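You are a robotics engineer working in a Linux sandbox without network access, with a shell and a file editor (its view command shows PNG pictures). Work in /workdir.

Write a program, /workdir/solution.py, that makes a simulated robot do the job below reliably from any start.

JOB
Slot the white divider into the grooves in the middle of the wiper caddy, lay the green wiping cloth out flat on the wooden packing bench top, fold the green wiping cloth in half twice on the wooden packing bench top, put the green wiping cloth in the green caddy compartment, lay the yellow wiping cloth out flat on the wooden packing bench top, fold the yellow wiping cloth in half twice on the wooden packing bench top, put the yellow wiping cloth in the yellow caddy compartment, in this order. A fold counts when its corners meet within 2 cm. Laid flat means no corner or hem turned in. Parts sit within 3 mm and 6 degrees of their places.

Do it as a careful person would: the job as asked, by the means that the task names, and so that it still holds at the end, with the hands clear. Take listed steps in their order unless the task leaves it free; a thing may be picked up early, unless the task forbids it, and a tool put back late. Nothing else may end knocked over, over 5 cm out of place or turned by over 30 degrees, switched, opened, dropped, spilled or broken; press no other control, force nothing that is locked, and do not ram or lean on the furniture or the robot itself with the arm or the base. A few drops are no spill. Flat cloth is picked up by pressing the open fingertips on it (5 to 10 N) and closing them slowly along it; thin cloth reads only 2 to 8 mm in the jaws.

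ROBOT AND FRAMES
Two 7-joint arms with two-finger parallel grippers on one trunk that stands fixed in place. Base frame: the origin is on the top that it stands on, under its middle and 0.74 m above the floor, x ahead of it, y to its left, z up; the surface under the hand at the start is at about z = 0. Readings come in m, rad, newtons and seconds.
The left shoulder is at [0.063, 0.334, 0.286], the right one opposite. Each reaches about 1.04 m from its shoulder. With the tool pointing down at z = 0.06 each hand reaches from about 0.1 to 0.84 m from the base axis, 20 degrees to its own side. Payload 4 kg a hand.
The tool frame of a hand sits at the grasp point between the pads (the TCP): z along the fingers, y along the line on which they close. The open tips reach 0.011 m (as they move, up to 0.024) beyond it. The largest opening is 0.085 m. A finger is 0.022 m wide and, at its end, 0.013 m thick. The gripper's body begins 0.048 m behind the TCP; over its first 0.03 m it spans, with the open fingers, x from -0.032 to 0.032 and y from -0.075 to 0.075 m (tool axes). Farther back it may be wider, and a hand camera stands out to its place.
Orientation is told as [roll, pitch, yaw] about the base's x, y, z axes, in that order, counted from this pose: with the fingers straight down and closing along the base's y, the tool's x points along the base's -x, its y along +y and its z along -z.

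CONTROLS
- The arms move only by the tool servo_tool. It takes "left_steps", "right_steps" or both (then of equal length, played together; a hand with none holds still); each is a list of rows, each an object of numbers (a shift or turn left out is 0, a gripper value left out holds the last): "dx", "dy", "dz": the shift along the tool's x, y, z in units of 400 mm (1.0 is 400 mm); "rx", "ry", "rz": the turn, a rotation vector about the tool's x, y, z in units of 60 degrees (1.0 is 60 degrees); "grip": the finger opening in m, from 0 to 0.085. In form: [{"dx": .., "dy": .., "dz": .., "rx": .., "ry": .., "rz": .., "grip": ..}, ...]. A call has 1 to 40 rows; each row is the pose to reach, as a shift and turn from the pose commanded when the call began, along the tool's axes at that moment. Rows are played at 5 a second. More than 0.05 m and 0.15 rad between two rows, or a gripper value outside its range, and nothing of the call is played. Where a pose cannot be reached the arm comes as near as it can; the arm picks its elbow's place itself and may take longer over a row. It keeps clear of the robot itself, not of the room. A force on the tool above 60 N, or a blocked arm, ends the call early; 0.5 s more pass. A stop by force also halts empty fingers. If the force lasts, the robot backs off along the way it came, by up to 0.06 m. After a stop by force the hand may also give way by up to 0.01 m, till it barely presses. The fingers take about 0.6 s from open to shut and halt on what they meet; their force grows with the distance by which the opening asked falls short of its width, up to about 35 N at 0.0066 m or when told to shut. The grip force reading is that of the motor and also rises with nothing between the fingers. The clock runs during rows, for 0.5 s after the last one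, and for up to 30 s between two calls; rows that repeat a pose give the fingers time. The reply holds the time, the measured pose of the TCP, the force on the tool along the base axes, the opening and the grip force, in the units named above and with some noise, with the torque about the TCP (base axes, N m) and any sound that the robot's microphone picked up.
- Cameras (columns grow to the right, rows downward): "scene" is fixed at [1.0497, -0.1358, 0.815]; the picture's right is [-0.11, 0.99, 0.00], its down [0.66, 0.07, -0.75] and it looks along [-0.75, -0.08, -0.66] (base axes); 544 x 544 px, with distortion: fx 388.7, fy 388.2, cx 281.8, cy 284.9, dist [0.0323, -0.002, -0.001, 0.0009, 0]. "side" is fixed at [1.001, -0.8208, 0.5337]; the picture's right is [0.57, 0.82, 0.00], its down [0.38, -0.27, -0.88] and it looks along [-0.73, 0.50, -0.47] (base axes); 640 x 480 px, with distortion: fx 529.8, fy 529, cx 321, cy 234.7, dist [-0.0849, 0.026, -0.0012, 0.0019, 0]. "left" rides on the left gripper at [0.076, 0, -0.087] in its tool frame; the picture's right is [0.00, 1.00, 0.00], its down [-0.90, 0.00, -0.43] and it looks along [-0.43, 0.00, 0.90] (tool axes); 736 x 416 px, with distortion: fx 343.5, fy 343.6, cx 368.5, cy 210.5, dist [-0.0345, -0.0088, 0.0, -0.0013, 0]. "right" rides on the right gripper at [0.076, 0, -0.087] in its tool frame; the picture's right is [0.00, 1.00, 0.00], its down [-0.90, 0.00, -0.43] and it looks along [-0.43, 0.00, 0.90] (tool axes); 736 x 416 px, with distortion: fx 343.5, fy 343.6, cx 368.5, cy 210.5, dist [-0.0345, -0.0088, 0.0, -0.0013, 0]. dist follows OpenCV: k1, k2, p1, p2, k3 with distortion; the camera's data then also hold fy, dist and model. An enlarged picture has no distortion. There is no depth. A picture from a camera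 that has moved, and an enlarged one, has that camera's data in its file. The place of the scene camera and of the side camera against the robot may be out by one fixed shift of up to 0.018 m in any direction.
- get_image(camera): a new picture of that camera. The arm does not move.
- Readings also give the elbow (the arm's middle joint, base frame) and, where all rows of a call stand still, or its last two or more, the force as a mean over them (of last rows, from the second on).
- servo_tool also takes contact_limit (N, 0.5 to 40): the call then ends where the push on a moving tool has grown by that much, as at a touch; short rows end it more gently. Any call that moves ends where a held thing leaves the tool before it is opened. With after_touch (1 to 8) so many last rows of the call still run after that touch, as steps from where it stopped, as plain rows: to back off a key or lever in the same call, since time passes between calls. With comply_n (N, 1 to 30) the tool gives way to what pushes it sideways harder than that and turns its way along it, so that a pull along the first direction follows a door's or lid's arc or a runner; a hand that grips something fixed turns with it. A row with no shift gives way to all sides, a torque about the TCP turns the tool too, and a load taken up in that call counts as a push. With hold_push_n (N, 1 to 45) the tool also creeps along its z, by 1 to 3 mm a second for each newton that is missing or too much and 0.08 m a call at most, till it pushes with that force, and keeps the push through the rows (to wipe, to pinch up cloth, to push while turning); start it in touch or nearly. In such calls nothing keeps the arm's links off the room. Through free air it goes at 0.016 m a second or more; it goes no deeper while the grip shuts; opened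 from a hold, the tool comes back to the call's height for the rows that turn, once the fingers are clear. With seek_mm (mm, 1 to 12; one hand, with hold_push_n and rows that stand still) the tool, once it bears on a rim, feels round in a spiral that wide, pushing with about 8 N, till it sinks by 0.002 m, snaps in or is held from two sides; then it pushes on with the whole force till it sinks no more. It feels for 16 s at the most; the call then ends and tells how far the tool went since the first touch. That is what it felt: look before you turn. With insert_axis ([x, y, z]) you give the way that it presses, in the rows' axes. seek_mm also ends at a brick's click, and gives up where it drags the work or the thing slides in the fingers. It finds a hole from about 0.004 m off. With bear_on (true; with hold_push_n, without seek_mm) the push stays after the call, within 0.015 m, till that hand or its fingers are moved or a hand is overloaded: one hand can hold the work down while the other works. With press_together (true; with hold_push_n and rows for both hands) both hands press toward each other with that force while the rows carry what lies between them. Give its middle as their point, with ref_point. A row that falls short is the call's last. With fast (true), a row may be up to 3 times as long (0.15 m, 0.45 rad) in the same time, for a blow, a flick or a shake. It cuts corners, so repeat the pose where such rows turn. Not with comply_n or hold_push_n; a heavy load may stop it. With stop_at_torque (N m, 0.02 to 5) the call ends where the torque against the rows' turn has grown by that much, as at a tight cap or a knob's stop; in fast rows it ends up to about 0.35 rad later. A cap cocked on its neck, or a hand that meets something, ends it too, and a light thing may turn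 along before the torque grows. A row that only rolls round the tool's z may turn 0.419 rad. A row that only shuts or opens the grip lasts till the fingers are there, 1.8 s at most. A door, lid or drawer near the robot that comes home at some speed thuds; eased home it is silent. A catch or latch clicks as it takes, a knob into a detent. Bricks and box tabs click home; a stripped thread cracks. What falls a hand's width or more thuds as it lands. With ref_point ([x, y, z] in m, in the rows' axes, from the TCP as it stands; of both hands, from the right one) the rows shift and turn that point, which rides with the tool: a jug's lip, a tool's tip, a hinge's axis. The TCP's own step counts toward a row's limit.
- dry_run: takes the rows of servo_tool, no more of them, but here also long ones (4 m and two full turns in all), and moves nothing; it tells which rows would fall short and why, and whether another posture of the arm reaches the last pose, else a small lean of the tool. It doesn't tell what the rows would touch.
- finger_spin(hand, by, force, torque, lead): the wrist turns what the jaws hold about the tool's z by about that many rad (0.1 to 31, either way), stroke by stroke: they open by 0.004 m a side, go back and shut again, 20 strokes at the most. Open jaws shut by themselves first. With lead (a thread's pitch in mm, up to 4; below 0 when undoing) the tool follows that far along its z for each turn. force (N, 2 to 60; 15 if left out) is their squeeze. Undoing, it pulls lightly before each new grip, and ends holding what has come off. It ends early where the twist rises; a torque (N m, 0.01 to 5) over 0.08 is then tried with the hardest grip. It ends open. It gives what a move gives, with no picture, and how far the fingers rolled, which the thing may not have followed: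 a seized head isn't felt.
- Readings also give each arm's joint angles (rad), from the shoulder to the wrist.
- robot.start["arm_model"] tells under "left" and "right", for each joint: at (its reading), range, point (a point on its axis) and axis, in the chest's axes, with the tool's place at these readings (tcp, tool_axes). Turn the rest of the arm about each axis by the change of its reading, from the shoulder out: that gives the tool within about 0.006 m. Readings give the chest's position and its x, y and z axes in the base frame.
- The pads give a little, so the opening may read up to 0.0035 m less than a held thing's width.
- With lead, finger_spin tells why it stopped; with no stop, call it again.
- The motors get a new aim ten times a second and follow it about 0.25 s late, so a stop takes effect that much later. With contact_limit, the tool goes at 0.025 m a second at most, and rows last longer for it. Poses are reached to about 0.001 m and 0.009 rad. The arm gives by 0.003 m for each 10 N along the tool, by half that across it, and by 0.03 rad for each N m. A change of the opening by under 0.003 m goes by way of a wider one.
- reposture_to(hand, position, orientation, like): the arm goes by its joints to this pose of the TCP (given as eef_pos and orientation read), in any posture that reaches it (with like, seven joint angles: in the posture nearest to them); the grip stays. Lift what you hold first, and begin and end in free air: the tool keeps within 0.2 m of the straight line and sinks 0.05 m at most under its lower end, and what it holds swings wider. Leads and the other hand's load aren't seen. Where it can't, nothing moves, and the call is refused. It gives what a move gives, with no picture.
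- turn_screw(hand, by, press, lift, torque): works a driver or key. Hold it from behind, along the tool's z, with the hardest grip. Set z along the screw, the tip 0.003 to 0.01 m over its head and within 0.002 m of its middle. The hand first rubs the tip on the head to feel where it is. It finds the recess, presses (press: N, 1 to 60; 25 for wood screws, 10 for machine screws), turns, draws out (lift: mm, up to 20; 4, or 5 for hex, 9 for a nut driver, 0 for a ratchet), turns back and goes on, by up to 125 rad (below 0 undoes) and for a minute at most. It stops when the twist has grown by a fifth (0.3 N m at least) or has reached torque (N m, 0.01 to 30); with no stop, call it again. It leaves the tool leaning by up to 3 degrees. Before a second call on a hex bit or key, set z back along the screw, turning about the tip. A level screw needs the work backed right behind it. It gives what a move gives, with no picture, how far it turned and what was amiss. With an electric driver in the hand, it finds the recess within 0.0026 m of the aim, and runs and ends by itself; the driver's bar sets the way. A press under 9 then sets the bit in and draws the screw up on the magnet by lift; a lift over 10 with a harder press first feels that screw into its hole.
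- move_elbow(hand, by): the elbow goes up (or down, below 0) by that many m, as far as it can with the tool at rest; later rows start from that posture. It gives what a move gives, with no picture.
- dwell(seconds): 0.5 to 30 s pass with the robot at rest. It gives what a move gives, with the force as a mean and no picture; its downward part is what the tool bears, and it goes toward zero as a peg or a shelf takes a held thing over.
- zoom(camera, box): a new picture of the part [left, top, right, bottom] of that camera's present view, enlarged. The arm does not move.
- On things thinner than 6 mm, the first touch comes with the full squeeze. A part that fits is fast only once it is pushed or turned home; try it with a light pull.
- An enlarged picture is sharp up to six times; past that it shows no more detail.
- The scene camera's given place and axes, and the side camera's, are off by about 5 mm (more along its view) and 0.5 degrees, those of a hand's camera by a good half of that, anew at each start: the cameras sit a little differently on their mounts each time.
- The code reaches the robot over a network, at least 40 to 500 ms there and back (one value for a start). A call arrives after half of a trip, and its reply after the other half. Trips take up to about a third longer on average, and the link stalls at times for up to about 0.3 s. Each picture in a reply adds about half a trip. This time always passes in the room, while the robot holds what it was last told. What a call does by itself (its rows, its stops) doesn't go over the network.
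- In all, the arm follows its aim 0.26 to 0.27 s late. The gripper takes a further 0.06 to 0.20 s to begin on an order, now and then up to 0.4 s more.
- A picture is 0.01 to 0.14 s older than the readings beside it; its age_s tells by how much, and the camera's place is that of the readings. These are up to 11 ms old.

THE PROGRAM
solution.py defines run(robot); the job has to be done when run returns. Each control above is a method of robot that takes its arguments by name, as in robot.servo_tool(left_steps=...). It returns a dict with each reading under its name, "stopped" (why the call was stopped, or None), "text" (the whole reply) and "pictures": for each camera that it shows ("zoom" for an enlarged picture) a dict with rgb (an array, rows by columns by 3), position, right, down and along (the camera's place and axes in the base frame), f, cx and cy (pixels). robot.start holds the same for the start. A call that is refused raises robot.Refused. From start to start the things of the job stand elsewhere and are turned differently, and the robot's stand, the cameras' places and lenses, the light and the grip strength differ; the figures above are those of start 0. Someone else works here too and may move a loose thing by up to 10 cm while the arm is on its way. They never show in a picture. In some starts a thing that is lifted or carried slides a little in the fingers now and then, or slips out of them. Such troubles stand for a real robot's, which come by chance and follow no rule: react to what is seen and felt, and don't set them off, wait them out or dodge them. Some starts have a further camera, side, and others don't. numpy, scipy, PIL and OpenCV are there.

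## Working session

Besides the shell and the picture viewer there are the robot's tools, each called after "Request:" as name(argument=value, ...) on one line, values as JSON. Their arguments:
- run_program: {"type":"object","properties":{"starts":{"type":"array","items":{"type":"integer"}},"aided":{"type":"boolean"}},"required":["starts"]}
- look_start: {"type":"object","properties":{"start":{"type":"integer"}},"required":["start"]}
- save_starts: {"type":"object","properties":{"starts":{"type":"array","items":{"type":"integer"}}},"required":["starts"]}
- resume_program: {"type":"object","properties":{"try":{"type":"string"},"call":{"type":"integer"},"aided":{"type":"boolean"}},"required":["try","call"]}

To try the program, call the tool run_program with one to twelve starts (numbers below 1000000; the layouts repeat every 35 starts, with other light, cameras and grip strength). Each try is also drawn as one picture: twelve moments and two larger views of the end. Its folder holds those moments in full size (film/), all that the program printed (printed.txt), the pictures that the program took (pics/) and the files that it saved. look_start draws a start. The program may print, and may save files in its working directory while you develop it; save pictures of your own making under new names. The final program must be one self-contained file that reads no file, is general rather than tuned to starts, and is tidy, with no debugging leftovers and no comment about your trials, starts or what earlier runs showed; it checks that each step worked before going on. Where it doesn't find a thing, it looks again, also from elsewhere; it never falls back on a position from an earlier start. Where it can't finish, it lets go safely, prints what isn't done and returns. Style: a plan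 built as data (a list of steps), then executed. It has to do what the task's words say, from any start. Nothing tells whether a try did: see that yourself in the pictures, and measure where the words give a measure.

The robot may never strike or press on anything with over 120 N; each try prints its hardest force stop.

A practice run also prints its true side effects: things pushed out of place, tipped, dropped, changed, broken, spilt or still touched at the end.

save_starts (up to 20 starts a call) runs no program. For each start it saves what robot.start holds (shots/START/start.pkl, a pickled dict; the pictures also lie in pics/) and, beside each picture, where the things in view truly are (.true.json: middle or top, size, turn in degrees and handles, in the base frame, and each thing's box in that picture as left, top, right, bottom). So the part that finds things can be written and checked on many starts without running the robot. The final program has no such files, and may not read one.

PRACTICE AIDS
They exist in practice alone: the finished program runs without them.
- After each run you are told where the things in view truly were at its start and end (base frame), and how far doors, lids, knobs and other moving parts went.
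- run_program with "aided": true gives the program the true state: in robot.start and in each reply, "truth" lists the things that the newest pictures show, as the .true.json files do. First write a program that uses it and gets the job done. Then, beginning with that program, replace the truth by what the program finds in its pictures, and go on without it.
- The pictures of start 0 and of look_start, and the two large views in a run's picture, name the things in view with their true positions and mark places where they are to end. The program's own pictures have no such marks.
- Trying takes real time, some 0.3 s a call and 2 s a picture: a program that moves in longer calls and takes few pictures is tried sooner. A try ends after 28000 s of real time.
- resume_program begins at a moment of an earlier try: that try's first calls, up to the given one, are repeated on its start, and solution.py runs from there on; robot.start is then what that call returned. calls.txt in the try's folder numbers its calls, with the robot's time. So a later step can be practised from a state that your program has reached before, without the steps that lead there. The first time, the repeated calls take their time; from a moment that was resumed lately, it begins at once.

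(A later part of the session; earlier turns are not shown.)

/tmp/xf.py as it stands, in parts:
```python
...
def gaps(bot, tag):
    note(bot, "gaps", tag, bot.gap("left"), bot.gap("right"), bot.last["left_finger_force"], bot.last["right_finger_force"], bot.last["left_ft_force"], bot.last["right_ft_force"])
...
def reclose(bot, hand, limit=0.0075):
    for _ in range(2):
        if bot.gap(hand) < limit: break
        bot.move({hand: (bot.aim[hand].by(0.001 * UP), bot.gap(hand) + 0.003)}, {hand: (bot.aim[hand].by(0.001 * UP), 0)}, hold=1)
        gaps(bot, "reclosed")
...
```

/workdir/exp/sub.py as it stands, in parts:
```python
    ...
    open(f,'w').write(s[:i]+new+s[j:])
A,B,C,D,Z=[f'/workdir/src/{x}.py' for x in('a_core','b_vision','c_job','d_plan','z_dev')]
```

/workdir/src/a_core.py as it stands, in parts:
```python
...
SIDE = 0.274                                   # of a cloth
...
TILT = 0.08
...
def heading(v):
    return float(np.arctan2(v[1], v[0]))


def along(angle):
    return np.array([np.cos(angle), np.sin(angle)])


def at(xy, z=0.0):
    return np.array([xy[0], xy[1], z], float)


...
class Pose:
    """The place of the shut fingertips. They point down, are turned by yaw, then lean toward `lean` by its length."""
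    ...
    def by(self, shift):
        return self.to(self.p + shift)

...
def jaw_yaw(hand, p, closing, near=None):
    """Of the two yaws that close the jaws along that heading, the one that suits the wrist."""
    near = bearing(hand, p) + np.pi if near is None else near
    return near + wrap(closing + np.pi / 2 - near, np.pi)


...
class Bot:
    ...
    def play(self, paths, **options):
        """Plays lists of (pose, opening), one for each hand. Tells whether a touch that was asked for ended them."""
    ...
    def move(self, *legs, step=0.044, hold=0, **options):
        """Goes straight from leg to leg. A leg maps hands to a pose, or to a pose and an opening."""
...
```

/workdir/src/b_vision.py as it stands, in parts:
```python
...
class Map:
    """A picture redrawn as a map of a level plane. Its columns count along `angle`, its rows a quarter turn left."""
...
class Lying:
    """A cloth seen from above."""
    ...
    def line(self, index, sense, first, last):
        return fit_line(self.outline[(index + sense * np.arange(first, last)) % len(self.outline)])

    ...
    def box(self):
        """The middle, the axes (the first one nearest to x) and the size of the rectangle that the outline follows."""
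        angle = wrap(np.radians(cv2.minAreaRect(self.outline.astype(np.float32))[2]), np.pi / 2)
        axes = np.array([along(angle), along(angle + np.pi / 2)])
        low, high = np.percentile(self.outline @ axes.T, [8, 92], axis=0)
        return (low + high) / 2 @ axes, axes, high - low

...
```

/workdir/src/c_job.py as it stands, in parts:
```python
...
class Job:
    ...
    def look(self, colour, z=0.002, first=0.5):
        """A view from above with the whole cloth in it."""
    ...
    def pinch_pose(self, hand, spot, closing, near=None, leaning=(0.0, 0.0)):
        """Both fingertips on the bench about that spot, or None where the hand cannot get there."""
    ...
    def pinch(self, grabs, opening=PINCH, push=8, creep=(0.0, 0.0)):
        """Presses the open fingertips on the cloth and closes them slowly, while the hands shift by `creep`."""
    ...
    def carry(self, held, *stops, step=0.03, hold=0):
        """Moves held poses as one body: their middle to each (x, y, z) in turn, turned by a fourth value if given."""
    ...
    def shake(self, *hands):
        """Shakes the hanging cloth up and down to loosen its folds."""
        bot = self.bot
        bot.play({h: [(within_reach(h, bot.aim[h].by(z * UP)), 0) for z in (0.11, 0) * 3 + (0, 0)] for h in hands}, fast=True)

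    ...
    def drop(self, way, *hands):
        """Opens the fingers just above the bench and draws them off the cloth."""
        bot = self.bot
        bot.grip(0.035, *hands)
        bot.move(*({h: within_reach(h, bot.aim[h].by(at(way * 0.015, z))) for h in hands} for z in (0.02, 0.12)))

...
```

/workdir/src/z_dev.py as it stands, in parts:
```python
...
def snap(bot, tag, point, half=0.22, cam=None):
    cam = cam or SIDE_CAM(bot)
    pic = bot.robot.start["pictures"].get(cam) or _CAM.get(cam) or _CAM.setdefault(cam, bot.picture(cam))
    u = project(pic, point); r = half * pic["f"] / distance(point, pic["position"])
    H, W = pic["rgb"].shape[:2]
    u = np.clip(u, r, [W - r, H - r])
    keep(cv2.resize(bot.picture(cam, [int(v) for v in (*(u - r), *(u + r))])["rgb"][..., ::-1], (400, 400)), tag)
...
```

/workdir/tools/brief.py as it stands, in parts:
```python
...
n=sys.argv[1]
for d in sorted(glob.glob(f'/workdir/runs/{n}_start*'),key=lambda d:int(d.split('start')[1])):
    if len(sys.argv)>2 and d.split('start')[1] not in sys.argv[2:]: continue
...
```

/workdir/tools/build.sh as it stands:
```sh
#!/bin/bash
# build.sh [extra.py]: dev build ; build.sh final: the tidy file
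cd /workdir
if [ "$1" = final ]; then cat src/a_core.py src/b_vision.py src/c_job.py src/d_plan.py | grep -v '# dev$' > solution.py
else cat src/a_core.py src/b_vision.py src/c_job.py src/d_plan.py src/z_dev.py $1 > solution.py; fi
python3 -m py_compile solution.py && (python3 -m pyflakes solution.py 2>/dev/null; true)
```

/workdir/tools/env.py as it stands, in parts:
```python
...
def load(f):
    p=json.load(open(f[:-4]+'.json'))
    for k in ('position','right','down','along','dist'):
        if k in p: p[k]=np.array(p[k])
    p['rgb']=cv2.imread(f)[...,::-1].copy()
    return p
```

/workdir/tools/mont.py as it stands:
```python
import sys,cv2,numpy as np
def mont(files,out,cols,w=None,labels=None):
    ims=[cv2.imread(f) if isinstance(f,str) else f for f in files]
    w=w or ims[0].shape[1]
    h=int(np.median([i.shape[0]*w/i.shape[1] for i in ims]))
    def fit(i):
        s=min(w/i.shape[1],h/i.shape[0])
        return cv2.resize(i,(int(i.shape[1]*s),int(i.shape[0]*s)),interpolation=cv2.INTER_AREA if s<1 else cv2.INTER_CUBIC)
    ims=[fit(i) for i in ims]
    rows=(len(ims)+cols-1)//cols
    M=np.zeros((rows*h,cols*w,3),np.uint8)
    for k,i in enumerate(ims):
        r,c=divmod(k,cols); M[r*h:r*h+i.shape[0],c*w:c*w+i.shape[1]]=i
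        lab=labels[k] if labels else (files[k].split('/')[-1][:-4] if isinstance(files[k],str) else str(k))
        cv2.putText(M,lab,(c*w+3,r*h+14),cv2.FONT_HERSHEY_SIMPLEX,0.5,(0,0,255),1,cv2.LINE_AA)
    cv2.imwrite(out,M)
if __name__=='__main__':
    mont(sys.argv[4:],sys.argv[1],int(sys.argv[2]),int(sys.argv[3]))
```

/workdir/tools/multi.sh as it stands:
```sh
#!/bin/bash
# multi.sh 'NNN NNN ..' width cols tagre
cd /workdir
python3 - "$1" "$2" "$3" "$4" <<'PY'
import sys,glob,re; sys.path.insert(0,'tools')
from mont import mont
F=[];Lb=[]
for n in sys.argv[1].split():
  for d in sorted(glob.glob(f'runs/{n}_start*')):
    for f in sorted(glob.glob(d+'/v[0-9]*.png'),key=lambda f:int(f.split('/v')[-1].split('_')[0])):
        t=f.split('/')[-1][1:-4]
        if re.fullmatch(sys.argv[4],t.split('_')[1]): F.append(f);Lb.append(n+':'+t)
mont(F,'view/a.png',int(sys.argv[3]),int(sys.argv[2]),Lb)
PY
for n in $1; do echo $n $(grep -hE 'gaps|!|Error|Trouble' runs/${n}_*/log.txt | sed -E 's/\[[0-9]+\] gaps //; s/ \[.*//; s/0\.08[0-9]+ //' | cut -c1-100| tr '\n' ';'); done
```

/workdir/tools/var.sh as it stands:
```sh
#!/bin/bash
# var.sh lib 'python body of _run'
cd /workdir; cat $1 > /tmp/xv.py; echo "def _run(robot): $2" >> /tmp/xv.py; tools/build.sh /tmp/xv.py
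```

```bash
cd /workdir; tools/multi.sh '059' 380 4 'pinch|hang|laid|fine|clasp|stow|stowed|edge'
```

```text
059 clasp 0.0084 14.0 0.0;hang 0.0072 10.0 0.1;laid 0.0072 10.2 0.0;clasp 0.0075 14.4 0.1;hang 0.0073 13.0 0.1;laid 0.0073 12.2 0.0;
```

View /workdir/view/a.png

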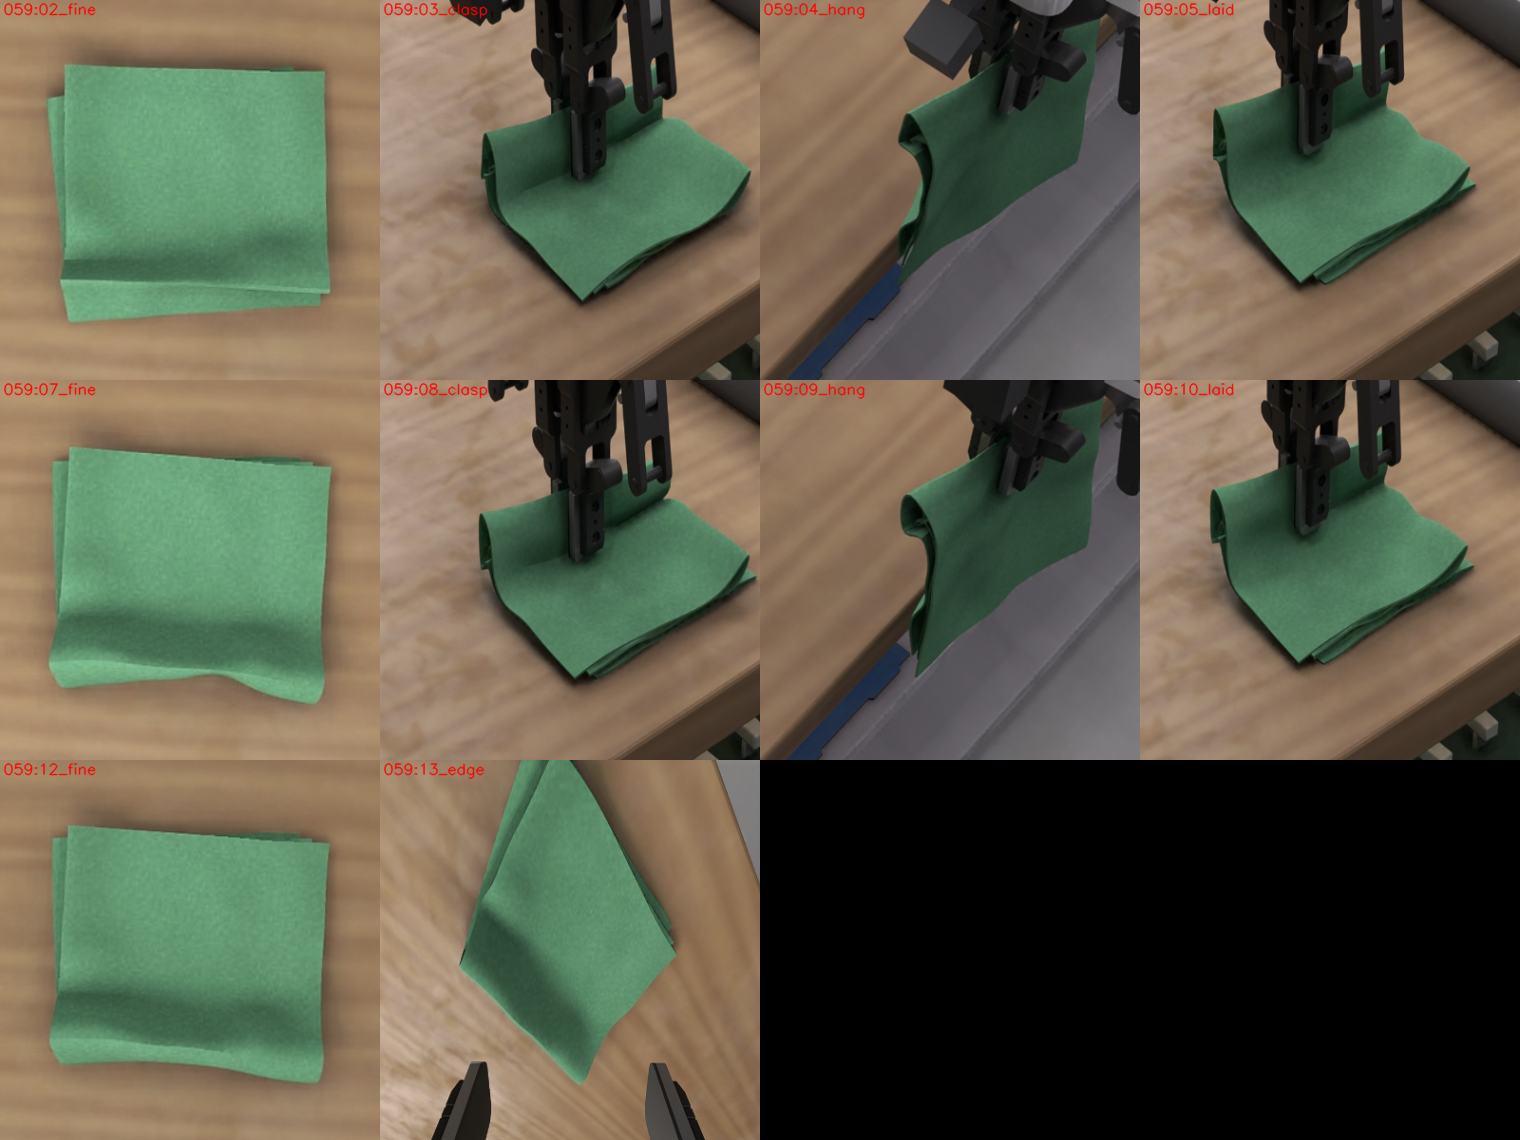

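```bash
cd /workdir; cat > tools/corner.py <<'EOF'
import sys,glob,pickle,cv2,numpy as np
src=''.join(open(f'/workdir/src/{x}.py').read() for x in('a_core','b_vision'))
exec(src)
ims=[]
for n in sys.argv[1].split():
  for d in sorted(glob.glob(f'/workdir/runs/{n}_start*')):
    for f in sorted(glob.glob(d+'/w*.pkl')):
        pic,colour,c,z=pickle.load(open(f,'rb'))
        if z<0.005: continue
        pic['rgb']=cv2.imdecode(pic['rgb'],1)
        v=Lying(pic,colour,c,z); cen,ax,size=v.box()
        tiles=[]
        for s in (1,-1):
            p=cen+ax[0]*(size[0]/2-0.012)+s*ax[1]*(size[1]/2-0.015)
            m=Map(pic,p,z,0.025,0.00014)
            im=np.ascontiguousarray(m.rgb[...,::-1].transpose(1,0,2)[::-1,::-1]).astype(np.float32)
            im=np.clip(im+2.0*(im-cv2.GaussianBlur(im,(0,0),12)),0,255).astype(np.uint8)
            cv2.line(im,(10,345),(10+71,345),(0,0,255),2)
            tiles.append(im)
        t=np.hstack(tiles); cv2.putText(t,f.split('/')[-2][:3]+':'+f.split('/')[-1][1:3],(5,15),0,0.5,(0,0,255),1); ims.append(t)
while len(ims)%2: ims.append(ims[0]*0)
cv2.imwrite('/workdir/view/a.png',np.vstack([np.hstack(ims[i:i+2]) for i in range(0,len(ims),2)]))
EOF
python3 tools/corner.py 059
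```

```text
(no output)
```

View /workdir/view/a.png

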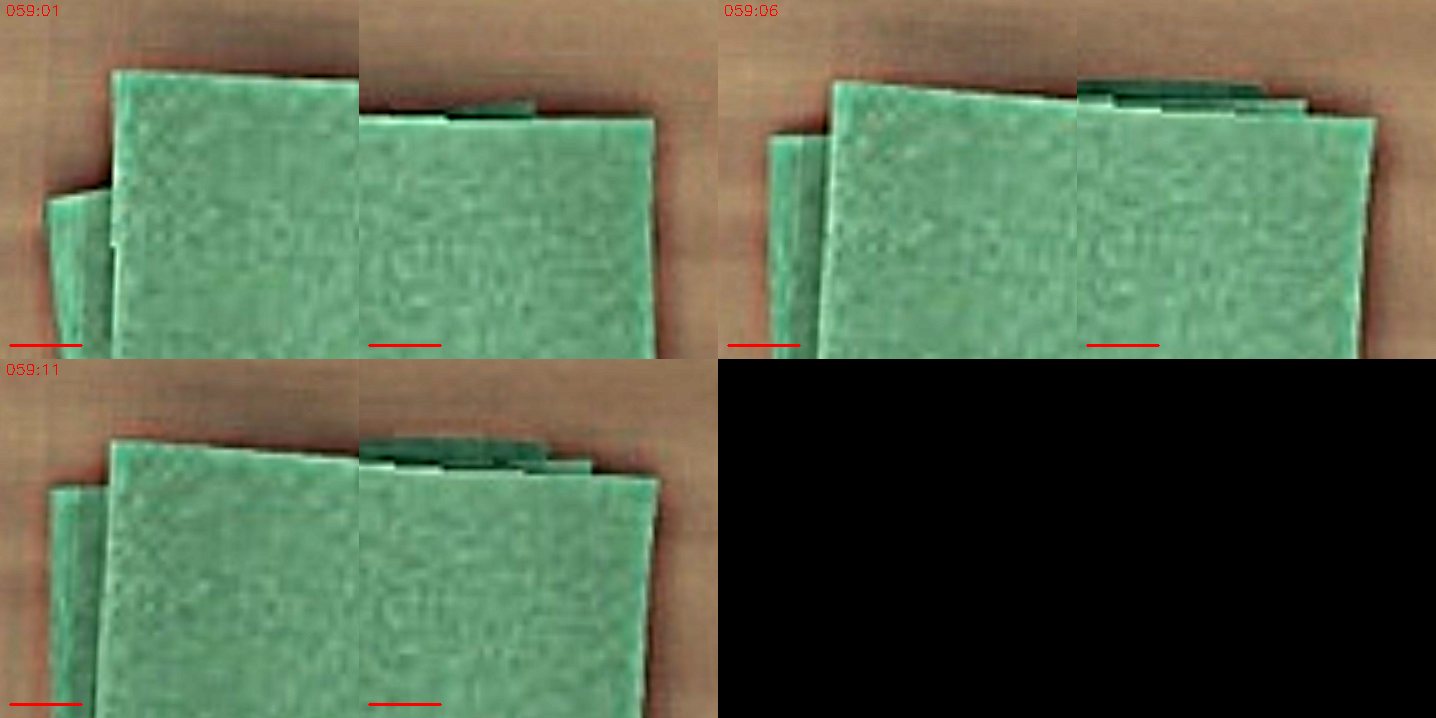

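```bash
cd /workdir; cat >> /tmp/xf.py <<'EOF'
def one2(job, opening=0.07, push=6, du=-0.01, side=0.0, twist=0.0, twist_end=None, hand="left", colour="green", low=0.012, roll=0.0):
    bot = job.bot
    centre, (u, v), size = job.view.box()
    job.pinch({hand: job.pinch_pose(hand, centre + du * u, v, np.pi)}, opening, push); gaps(bot, "shut")
    reclose(bot, hand, 0.0095)
    held = job.held(hand); middle = held[hand].p[:2]; turn = -np.pi / 2 - heading(u)
    job.carry(held, (*middle, 0.125), (*middle, 0.14, turn), step=0.025)
    y = job.work[1]; yaw = bot.aim[hand].yaw; length = (SIDE - opening) / 2
    twist_end = twist if twist_end is None else twist_end
    bot.move({hand: Pose((job.edge + 0.043, y - side, 0.14), yaw + twist, (0, roll))}, step=0.04, hold=2)
    gaps(bot, "hang"); snap(bot, "hang", [job.edge + 0.043, y - side, 0.08], 0.1, cam="scene")
    path = ((-0.043, 0.92 * length), (0.33 * length, 0.54 * length), (0.8 * length, low + 0.016), (length + 0.035, low))
    S = lambda back: min((back + 0.043) / (length + 0.043), 1)
    bot.move(*({hand: Pose((job.edge - back, y - side * (1 - S(back)), z), yaw + twist + (twist_end - twist) * S(back), (0, roll * (1 - S(back))))} for back, z in path), step=0.027, hold=1)
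    gaps(bot, "laid"); snap(bot, "laid", [job.edge - 0.09, y, 0.02], 0.09, cam="scene")
    job.drop(-along(0), hand)
    job.where[colour] = np.array([job.edge - 0.1, y])
    job.look(colour, 0.007, 0.36)
EOF
tools/var.sh /tmp/xf.py 'job = start(robot); one2(job, side=0.05)'
```

```text
(no output)
```

Request:
resume_program(try="048_start8", call=56)

```text
start 8: the program ran to its end; ended at 169 s after 18 calls; force stops 0; side effects: none; picture: runs/060_start8/film.png
truly, at the start (base frame, m): white divider middle [0.415, 0.525, 0.018], turned 48.0 degrees; green wiping cloth middle [0.404, -0.317, 0.016]; wooden packing bench top top [0.17, 0.175, 0.0], turned -90.0 degrees; green caddy compartment top [0.44, 0.315, 0.004], turned 90.0 degrees; yellow wiping cloth middle [0.132, -0.185, 0.021]; yellow caddy compartment top [0.25, 0.315, 0.004], turned 90.0 degrees; wiper caddy middle [0.345, 0.315, 0.02], turned 90.0 degrees
truly, at the end (base frame, m): white divider middle [0.415, 0.525, 0.018], turned 48.0 degrees; green wiping cloth middle [0.45, 0.031, 0.006]; wooden packing bench top top [0.17, 0.175, 0.0], turned -90.0 degrees; green caddy compartment top [0.44, 0.315, 0.004], turned 90.0 degrees; yellow wiping cloth middle [0.132, -0.185, 0.021]; yellow caddy compartment top [0.25, 0.315, 0.004], turned 90.0 degrees; wiper caddy middle [0.345, 0.315, 0.02], turned 90.0 degrees
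```

```bash
cd /workdir; tools/var.sh /tmp/xf.py 'job = start(robot); one2(job, twist=0.3)'
```

```text
(no output)
```

Request:
resume_program(try="048_start8", call=56)

```text
start 8: the program ran to its end; ended at 162 s after 18 calls; force stops 0; side effects: none; picture: runs/061_start8/film.png
truly, at the start (base frame, m): white divider middle [0.415, 0.525, 0.018], turned 48.0 degrees; green wiping cloth middle [0.404, -0.317, 0.016]; wooden packing bench top top [0.17, 0.175, 0.0], turned -90.0 degrees; green caddy compartment top [0.44, 0.315, 0.004], turned 90.0 degrees; yellow wiping cloth middle [0.132, -0.185, 0.021]; yellow caddy compartment top [0.25, 0.315, 0.004], turned 90.0 degrees; wiper caddy middle [0.345, 0.315, 0.02], turned 90.0 degrees
truly, at the end (base frame, m): white divider middle [0.415, 0.525, 0.018], turned 48.0 degrees; green wiping cloth middle [0.452, 0.04, 0.005]; wooden packing bench top top [0.17, 0.175, 0.0], turned -90.0 degrees; green caddy compartment top [0.44, 0.315, 0.004], turned 90.0 degrees; yellow wiping cloth middle [0.132, -0.185, 0.021]; yellow caddy compartment top [0.25, 0.315, 0.004], turned 90.0 degrees; wiper caddy middle [0.345, 0.315, 0.02], turned 90.0 degrees
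```

```bash
cd /workdir; tools/var.sh /tmp/xf.py 'job = start(robot); one2(job, du=0.004)'
```

```text
(no output)
```

Request:
resume_program(try="048_start8", call=56)

```text
start 8: the program ran to its end; ended at 169 s after 18 calls; force stops 0; side effects: none; picture: runs/062_start8/film.png
truly, at the start (base frame, m): white divider middle [0.415, 0.525, 0.018], turned 48.0 degrees; green wiping cloth middle [0.404, -0.317, 0.016]; wooden packing bench top top [0.17, 0.175, 0.0], turned -90.0 degrees; green caddy compartment top [0.44, 0.315, 0.004], turned 90.0 degrees; yellow wiping cloth middle [0.132, -0.185, 0.021]; yellow caddy compartment top [0.25, 0.315, 0.004], turned 90.0 degrees; wiper caddy middle [0.345, 0.315, 0.02], turned 90.0 degrees
truly, at the end (base frame, m): white divider middle [0.415, 0.525, 0.018], turned 48.0 degrees; green wiping cloth middle [0.451, 0.049, 0.006]; wooden packing bench top top [0.17, 0.175, 0.0], turned -90.0 degrees; green caddy compartment top [0.44, 0.315, 0.004], turned 90.0 degrees; yellow wiping cloth middle [0.132, -0.185, 0.021]; yellow caddy compartment top [0.25, 0.315, 0.004], turned 90.0 degrees; wiper caddy middle [0.345, 0.315, 0.02], turned 90.0 degrees
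```

```bash
cd /workdir; tools/multi.sh '060 061 062' 380 3 'hang|laid|fine'
```

```text
060 shut 0.0064 5.2 0.1;hang 0.0061 3.3 0.2;laid 0.0061 4.8 0.0;
061 shut 0.008 31.5 0.1;hang 0.0073 28.9 0.2;laid 0.0073 30.1 0.0;
062 shut 0.008 13.6 0.1;hang 0.0073 10.1 0.1;laid 0.0073 11.4 0.1;
```

View /workdir/view/a.png

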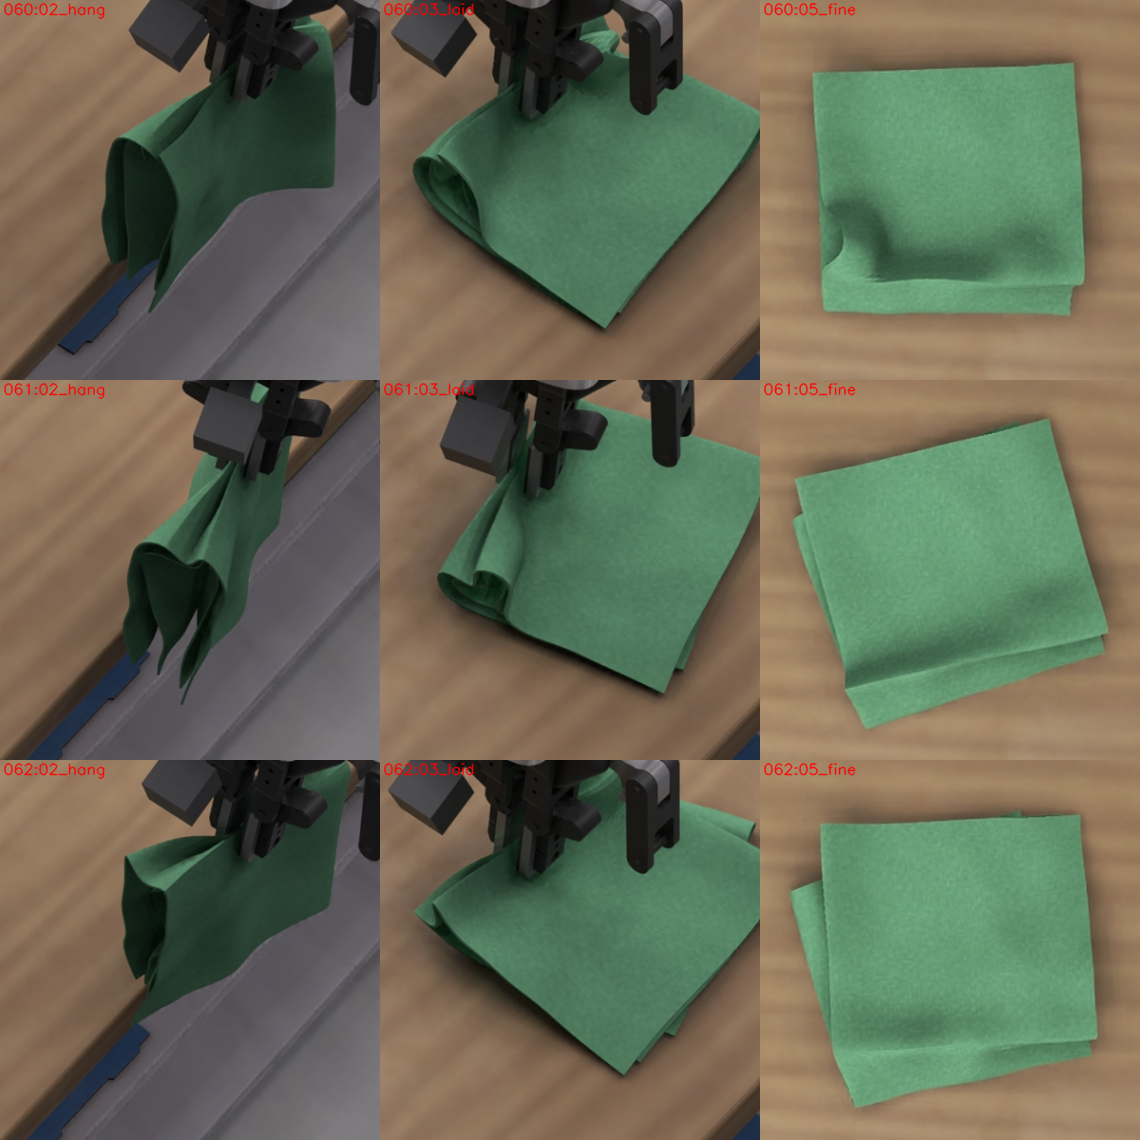

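```bash
cd /workdir; sed -i 's/def one2(job, opening=0.07, push=6, du=-0.01, side/def one2(job, opening=0.07, push=6, du=-0.01, dv=0.0, side/; s/job.pinch({hand: job.pinch_pose(hand, centre + du \* u, v, np.pi)}, opening, push)/job.pinch({hand: job.pinch_pose(hand, centre + du * u + dv * v, v, np.pi)}, opening, push)/' /tmp/xf.py; tools/var.sh /tmp/xf.py 'job = start(robot); one2(job, du=-0.022, dv=0.003)'
```

```text
(no output)
```

Request:
resume_program(try="048_start8", call=56)

```text
start 8: the program ran to its end; ended at 165 s after 18 calls; force stops 0; side effects: none; picture: runs/063_start8/film.png
truly, at the start (base frame, m): white divider middle [0.415, 0.525, 0.018], turned 48.0 degrees; green wiping cloth middle [0.404, -0.317, 0.016]; wooden packing bench top top [0.17, 0.175, 0.0], turned -90.0 degrees; green caddy compartment top [0.44, 0.315, 0.004], turned 90.0 degrees; yellow wiping cloth middle [0.132, -0.185, 0.021]; yellow caddy compartment top [0.25, 0.315, 0.004], turned 90.0 degrees; wiper caddy middle [0.345, 0.315, 0.02], turned 90.0 degrees
truly, at the end (base frame, m): white divider middle [0.415, 0.525, 0.018], turned 48.0 degrees; green wiping cloth middle [0.457, 0.019, 0.01]; wooden packing bench top top [0.17, 0.175, 0.0], turned -90.0 degrees; green caddy compartment top [0.44, 0.315, 0.004], turned 90.0 degrees; yellow wiping cloth middle [0.132, -0.185, 0.021]; yellow caddy compartment top [0.25, 0.315, 0.004], turned 90.0 degrees; wiper caddy middle [0.345, 0.315, 0.02], turned 90.0 degrees
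```

```bash
cd /workdir; tools/var.sh /tmp/xf.py 'job = start(robot); one2(job, du=-0.032, dv=0.003)'
```

```text
(no output)
```

Request:
resume_program(try="048_start8", call=56)

```text
start 8: the program ran to its end; ended at 167 s after 18 calls; force stops 0; side effects: none; picture: runs/064_start8/film.png
truly, at the start (base frame, m): white divider middle [0.415, 0.525, 0.018], turned 48.0 degrees; green wiping cloth middle [0.404, -0.317, 0.016]; wooden packing bench top top [0.17, 0.175, 0.0], turned -90.0 degrees; green caddy compartment top [0.44, 0.315, 0.004], turned 90.0 degrees; yellow wiping cloth middle [0.132, -0.185, 0.021]; yellow caddy compartment top [0.25, 0.315, 0.004], turned 90.0 degrees; wiper caddy middle [0.345, 0.315, 0.02], turned 90.0 degrees
truly, at the end (base frame, m): white divider middle [0.415, 0.525, 0.018], turned 48.0 degrees; green wiping cloth middle [0.462, 0.017, 0.009]; wooden packing bench top top [0.17, 0.175, 0.0], turned -90.0 degrees; green caddy compartment top [0.44, 0.315, 0.004], turned 90.0 degrees; yellow wiping cloth middle [0.132, -0.185, 0.021]; yellow caddy compartment top [0.25, 0.315, 0.004], turned 90.0 degrees; wiper caddy middle [0.345, 0.315, 0.02], turned 90.0 degrees
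truly, parts that move: blue sample box left front ear turns from 90 (shut) to 0 (open) degrees: -0 at the start, -0 to -0 on the way, -0 at the end
```

```bash
cd /workdir; tools/var.sh /tmp/xf.py 'job = start(robot); one2(job, du=-0.016, dv=0.003, side=0.04)'
```

```text
(no output)
```

Request:
resume_program(try="048_start8", call=56)

```text
start 8: the program ran to its end; ended at 163 s after 18 calls; force stops 0; side effects: none; picture: runs/065_start8/film.png
truly, at the start (base frame, m): white divider middle [0.415, 0.525, 0.018], turned 48.0 degrees; green wiping cloth middle [0.404, -0.317, 0.016]; wooden packing bench top top [0.17, 0.175, 0.0], turned -90.0 degrees; green caddy compartment top [0.44, 0.315, 0.004], turned 90.0 degrees; yellow wiping cloth middle [0.132, -0.185, 0.021]; yellow caddy compartment top [0.25, 0.315, 0.004], turned 90.0 degrees; wiper caddy middle [0.345, 0.315, 0.02], turned 90.0 degrees
truly, at the end (base frame, m): white divider middle [0.415, 0.525, 0.018], turned 48.0 degrees; green wiping cloth middle [0.453, 0.027, 0.005]; wooden packing bench top top [0.17, 0.175, 0.0], turned -90.0 degrees; green caddy compartment top [0.44, 0.315, 0.004], turned 90.0 degrees; yellow wiping cloth middle [0.132, -0.185, 0.021]; yellow caddy compartment top [0.25, 0.315, 0.004], turned 90.0 degrees; wiper caddy middle [0.345, 0.315, 0.02], turned 90.0 degrees
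```

```bash
cd /workdir; tools/multi.sh '063 064 065' 380 3 'hang|laid|fine'
```

```text
063 shut 0.0036 33.0 0.1;hang 0.0036 32.9 0.0;laid 0.0036 32.7 0.1;
064 shut 0.0076 12.3 0.1;hang 0.0069 9.8 0.1;laid 0.0069 10.9 0.1;
065 shut 0.0076 30.4 0.1;hang 0.0073 28.4 0.2;laid 0.0073 29.7 0.0;
```

View /workdir/view/a.png

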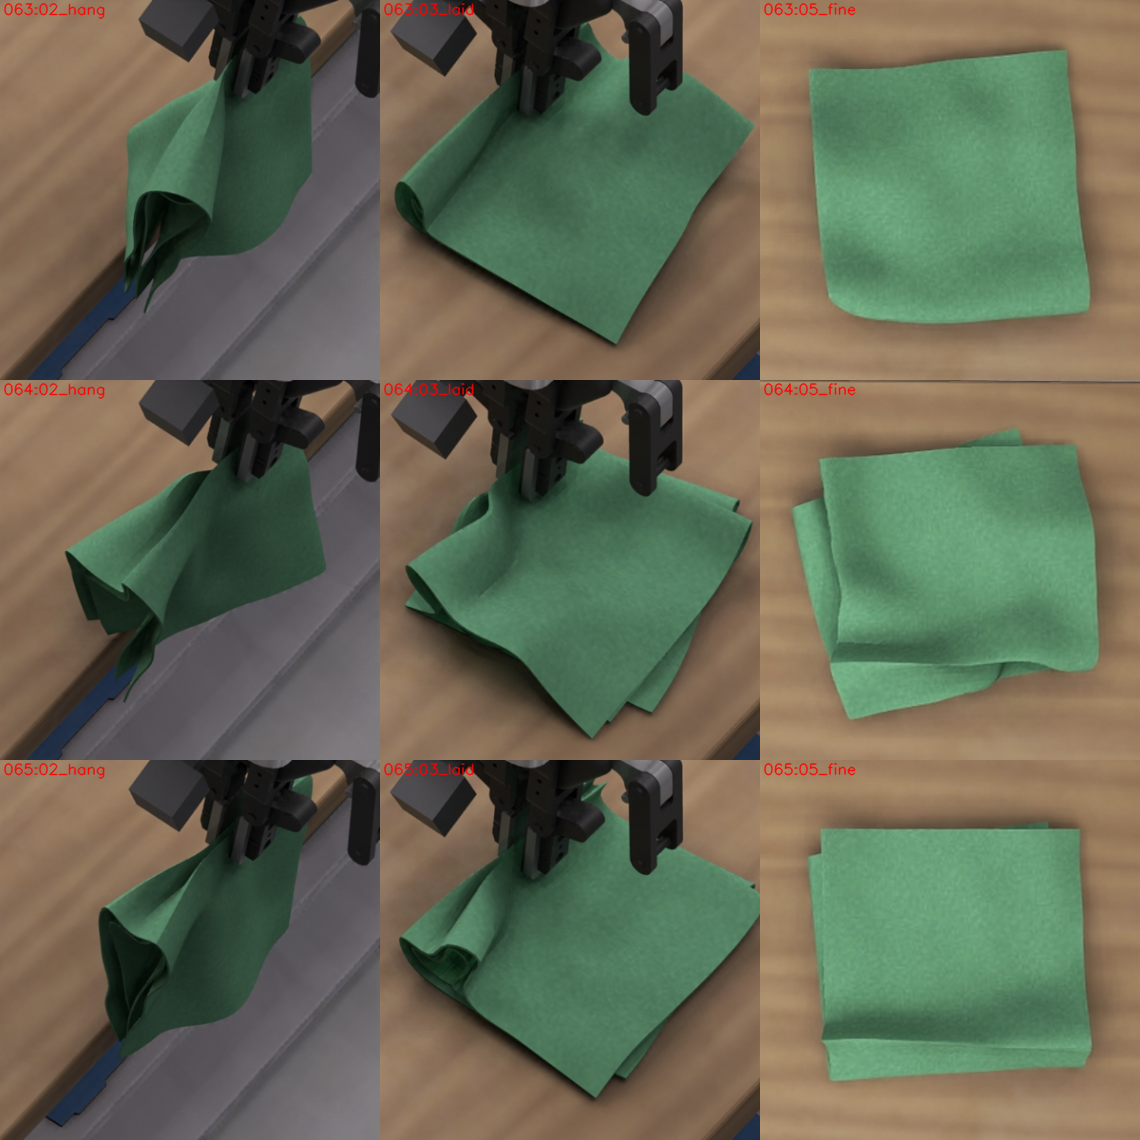

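```bash
cd /workdir; cat >> /tmp/xf.py <<'EOF'
def relay2(job, bite=0.052, opening=0.066, colour="green", dv=0.0, low=0.014, shake=False, flip=False, lean=0.0, side=0.0):
    bot = job.bot
    centre, (u, v), size = job.view.box()
    spot = centre - u * (size[0] / 2 - bite + opening / 2) + dv * v
    grab = Pose(at(spot, 0.003), jaw_yaw("left", spot, heading(u), np.pi), TILT * u)
    job.pinch({"left": grab}, opening, creep=u * (opening - 0.01) / 2); gaps(bot, "clasp")
    held = job.held("left"); start = held["left"].p[:2]; turn = -heading(u); y = job.work[1]
    if flip: turn += flip * np.pi
    job.carry(held, (*start, 0.02), (*(start + 0.03 * u), 0.075), (*(start + 0.06 * u), 0.135), (job.edge + 0.043, y - side, 0.135, turn), hold=2)
    if shake: job.shake("left")
    gaps(bot, "hang"); snap(bot, "hang", [job.edge + 0.043, y, 0.08], 0.1, cam="side")
    length = 0.14 - bite; yaw = bot.aim["left"].yaw
    path = ((-0.043, 0.92 * length, 0), (0.33 * length, 0.54 * length, 0.6), (0.8 * length, low + 0.016, 1), (length + 0.035, low, 1))
    bot.move(*({"left": Pose((job.edge - back, y - side * (1 - s), z), yaw, (lean * s, 0))} for back, z, s in path), step=0.027, hold=1)
    gaps(bot, "laid"); snap(bot, "laid", [job.edge - 0.09, y, 0.02], 0.09, cam="side")
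    way = -along(0)
    bot.play({"left": [(bot.aim["left"].by(at(way * (gap - 0.012) / 3)), gap) for gap in (0.02, 0.028, 0.036, 0.044, 0.044)]})
    bot.move(*({"left": bot.aim["left"].by(at(way * s, z))} for s, z in ((0.002, 0.012), (0.015, 0.035), (0.015, 0.13))), step=0.025)
    job.where[colour] = np.array([job.edge - 0.1, y])
    job.look(colour, 0.007, 0.36)
EOF
tools/var.sh /tmp/xf.py 'job = start2(robot); relay2(job, bite=0.036, opening=0.05)'
```

```text
(no output)
```

Request:
resume_program(try="058_start8", call=77)

```text
start 8: the program ran to its end; ended at 193 s after 17 calls; force stops 0; side effects: none; picture: runs/066_start8/film.png
truly, at the start (base frame, m): white divider middle [0.415, 0.525, 0.018], turned 48.0 degrees; green wiping cloth middle [0.404, -0.317, 0.016]; wooden packing bench top top [0.17, 0.175, 0.0], turned -90.0 degrees; green caddy compartment top [0.44, 0.315, 0.004], turned 90.0 degrees; yellow wiping cloth middle [0.132, -0.185, 0.021]; yellow caddy compartment top [0.25, 0.315, 0.004], turned 90.0 degrees; wiper caddy middle [0.345, 0.315, 0.02], turned 90.0 degrees
truly, at the end (base frame, m): white divider middle [0.415, 0.525, 0.018], turned 48.0 degrees; green wiping cloth middle [0.447, 0.033, 0.006]; wooden packing bench top top [0.17, 0.175, 0.0], turned -90.0 degrees; green caddy compartment top [0.44, 0.315, 0.004], turned 90.0 degrees; yellow wiping cloth middle [0.132, -0.185, 0.021]; yellow caddy compartment top [0.25, 0.315, 0.004], turned 90.0 degrees; wiper caddy middle [0.345, 0.315, 0.02], turned 90.0 degrees
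```

```bash
cd /workdir; tools/var.sh /tmp/xf.py 'job = start2(robot); relay2(job, shake=True)'
```

```text
(no output)
```

Request:
resume_program(try="058_start8", call=77)

```text
start 8: the program ran to its end; ended at 196 s after 18 calls; force stops 0; side effects: none; picture: runs/067_start8/film.png
truly, at the start (base frame, m): white divider middle [0.415, 0.525, 0.018], turned 48.0 degrees; green wiping cloth middle [0.404, -0.317, 0.016]; wooden packing bench top top [0.17, 0.175, 0.0], turned -90.0 degrees; green caddy compartment top [0.44, 0.315, 0.004], turned 90.0 degrees; yellow wiping cloth middle [0.132, -0.185, 0.021]; yellow caddy compartment top [0.25, 0.315, 0.004], turned 90.0 degrees; wiper caddy middle [0.345, 0.315, 0.02], turned 90.0 degrees
truly, at the end (base frame, m): white divider middle [0.415, 0.525, 0.018], turned 48.0 degrees; green wiping cloth middle [0.449, 0.037, 0.007]; wooden packing bench top top [0.17, 0.175, 0.0], turned -90.0 degrees; green caddy compartment top [0.44, 0.315, 0.004], turned 90.0 degrees; yellow wiping cloth middle [0.132, -0.185, 0.021]; yellow caddy compartment top [0.25, 0.315, 0.004], turned 90.0 degrees; wiper caddy middle [0.345, 0.315, 0.02], turned 90.0 degrees
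```

```bash
cd /workdir; tools/var.sh /tmp/xf.py 'job = start2(robot); relay2(job, flip=-1)'
```

```text
(no output)
```

Request:
resume_program(try="058_start8", call=77)

```text
start 8: the program ran to its end; ended at 186 s after 10 calls; force stops 0; side effects: wc green is still touched; picture: runs/068_start8/film.png
truly, at the start (base frame, m): white divider middle [0.415, 0.525, 0.018], turned 48.0 degrees; green wiping cloth middle [0.404, -0.317, 0.016]; wooden packing bench top top [0.17, 0.175, 0.0], turned -90.0 degrees; green caddy compartment top [0.44, 0.315, 0.004], turned 90.0 degrees; yellow wiping cloth middle [0.132, -0.185, 0.021]; yellow caddy compartment top [0.25, 0.315, 0.004], turned 90.0 degrees; wiper caddy middle [0.345, 0.315, 0.02], turned 90.0 degrees
truly, at the end (base frame, m): white divider middle [0.415, 0.525, 0.018], turned 48.0 degrees; green wiping cloth middle [0.579, 0.043, 0.105]; wooden packing bench top top [0.17, 0.175, 0.0], turned -90.0 degrees; green caddy compartment top [0.44, 0.315, 0.004], turned 90.0 degrees; yellow wiping cloth middle [0.132, -0.185, 0.021]; yellow caddy compartment top [0.25, 0.315, 0.004], turned 90.0 degrees; wiper caddy middle [0.345, 0.315, 0.02], turned 90.0 degrees; loose chain link middle [0.403, 0.0, -0.193], turned 94.0 degrees; white crossbar middle [0.402, 0.185, -0.199], turned 93.0 degrees; white crossbar middle [0.402, 0.237, -0.199], turned 86.0 degrees
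EXC Refused('row 1 steps farther than a row can; nothing moved')
```

```bash
cd /workdir; tools/multi.sh '066 067 068' 380 4 'hang|laid|fine'
```

```text
066 clasp 0.0068 10.8 0.1;hang 0.0053 4.9 0.1;laid 0.0054 5.6 0.2;
067 clasp 0.0084 10.3 0.0;hang 0.0077 7.0 0.1;laid 0.0077 8.1 0.0;
068 clasp 0.0084 10.5 0.0;[186] !left p=[0.582, 0.04, 0.132] miss=0.006 0.18 f=[-0.5, -0.4, -0.6] gap=0.0068 q=[0.07, 1.42, ;
```

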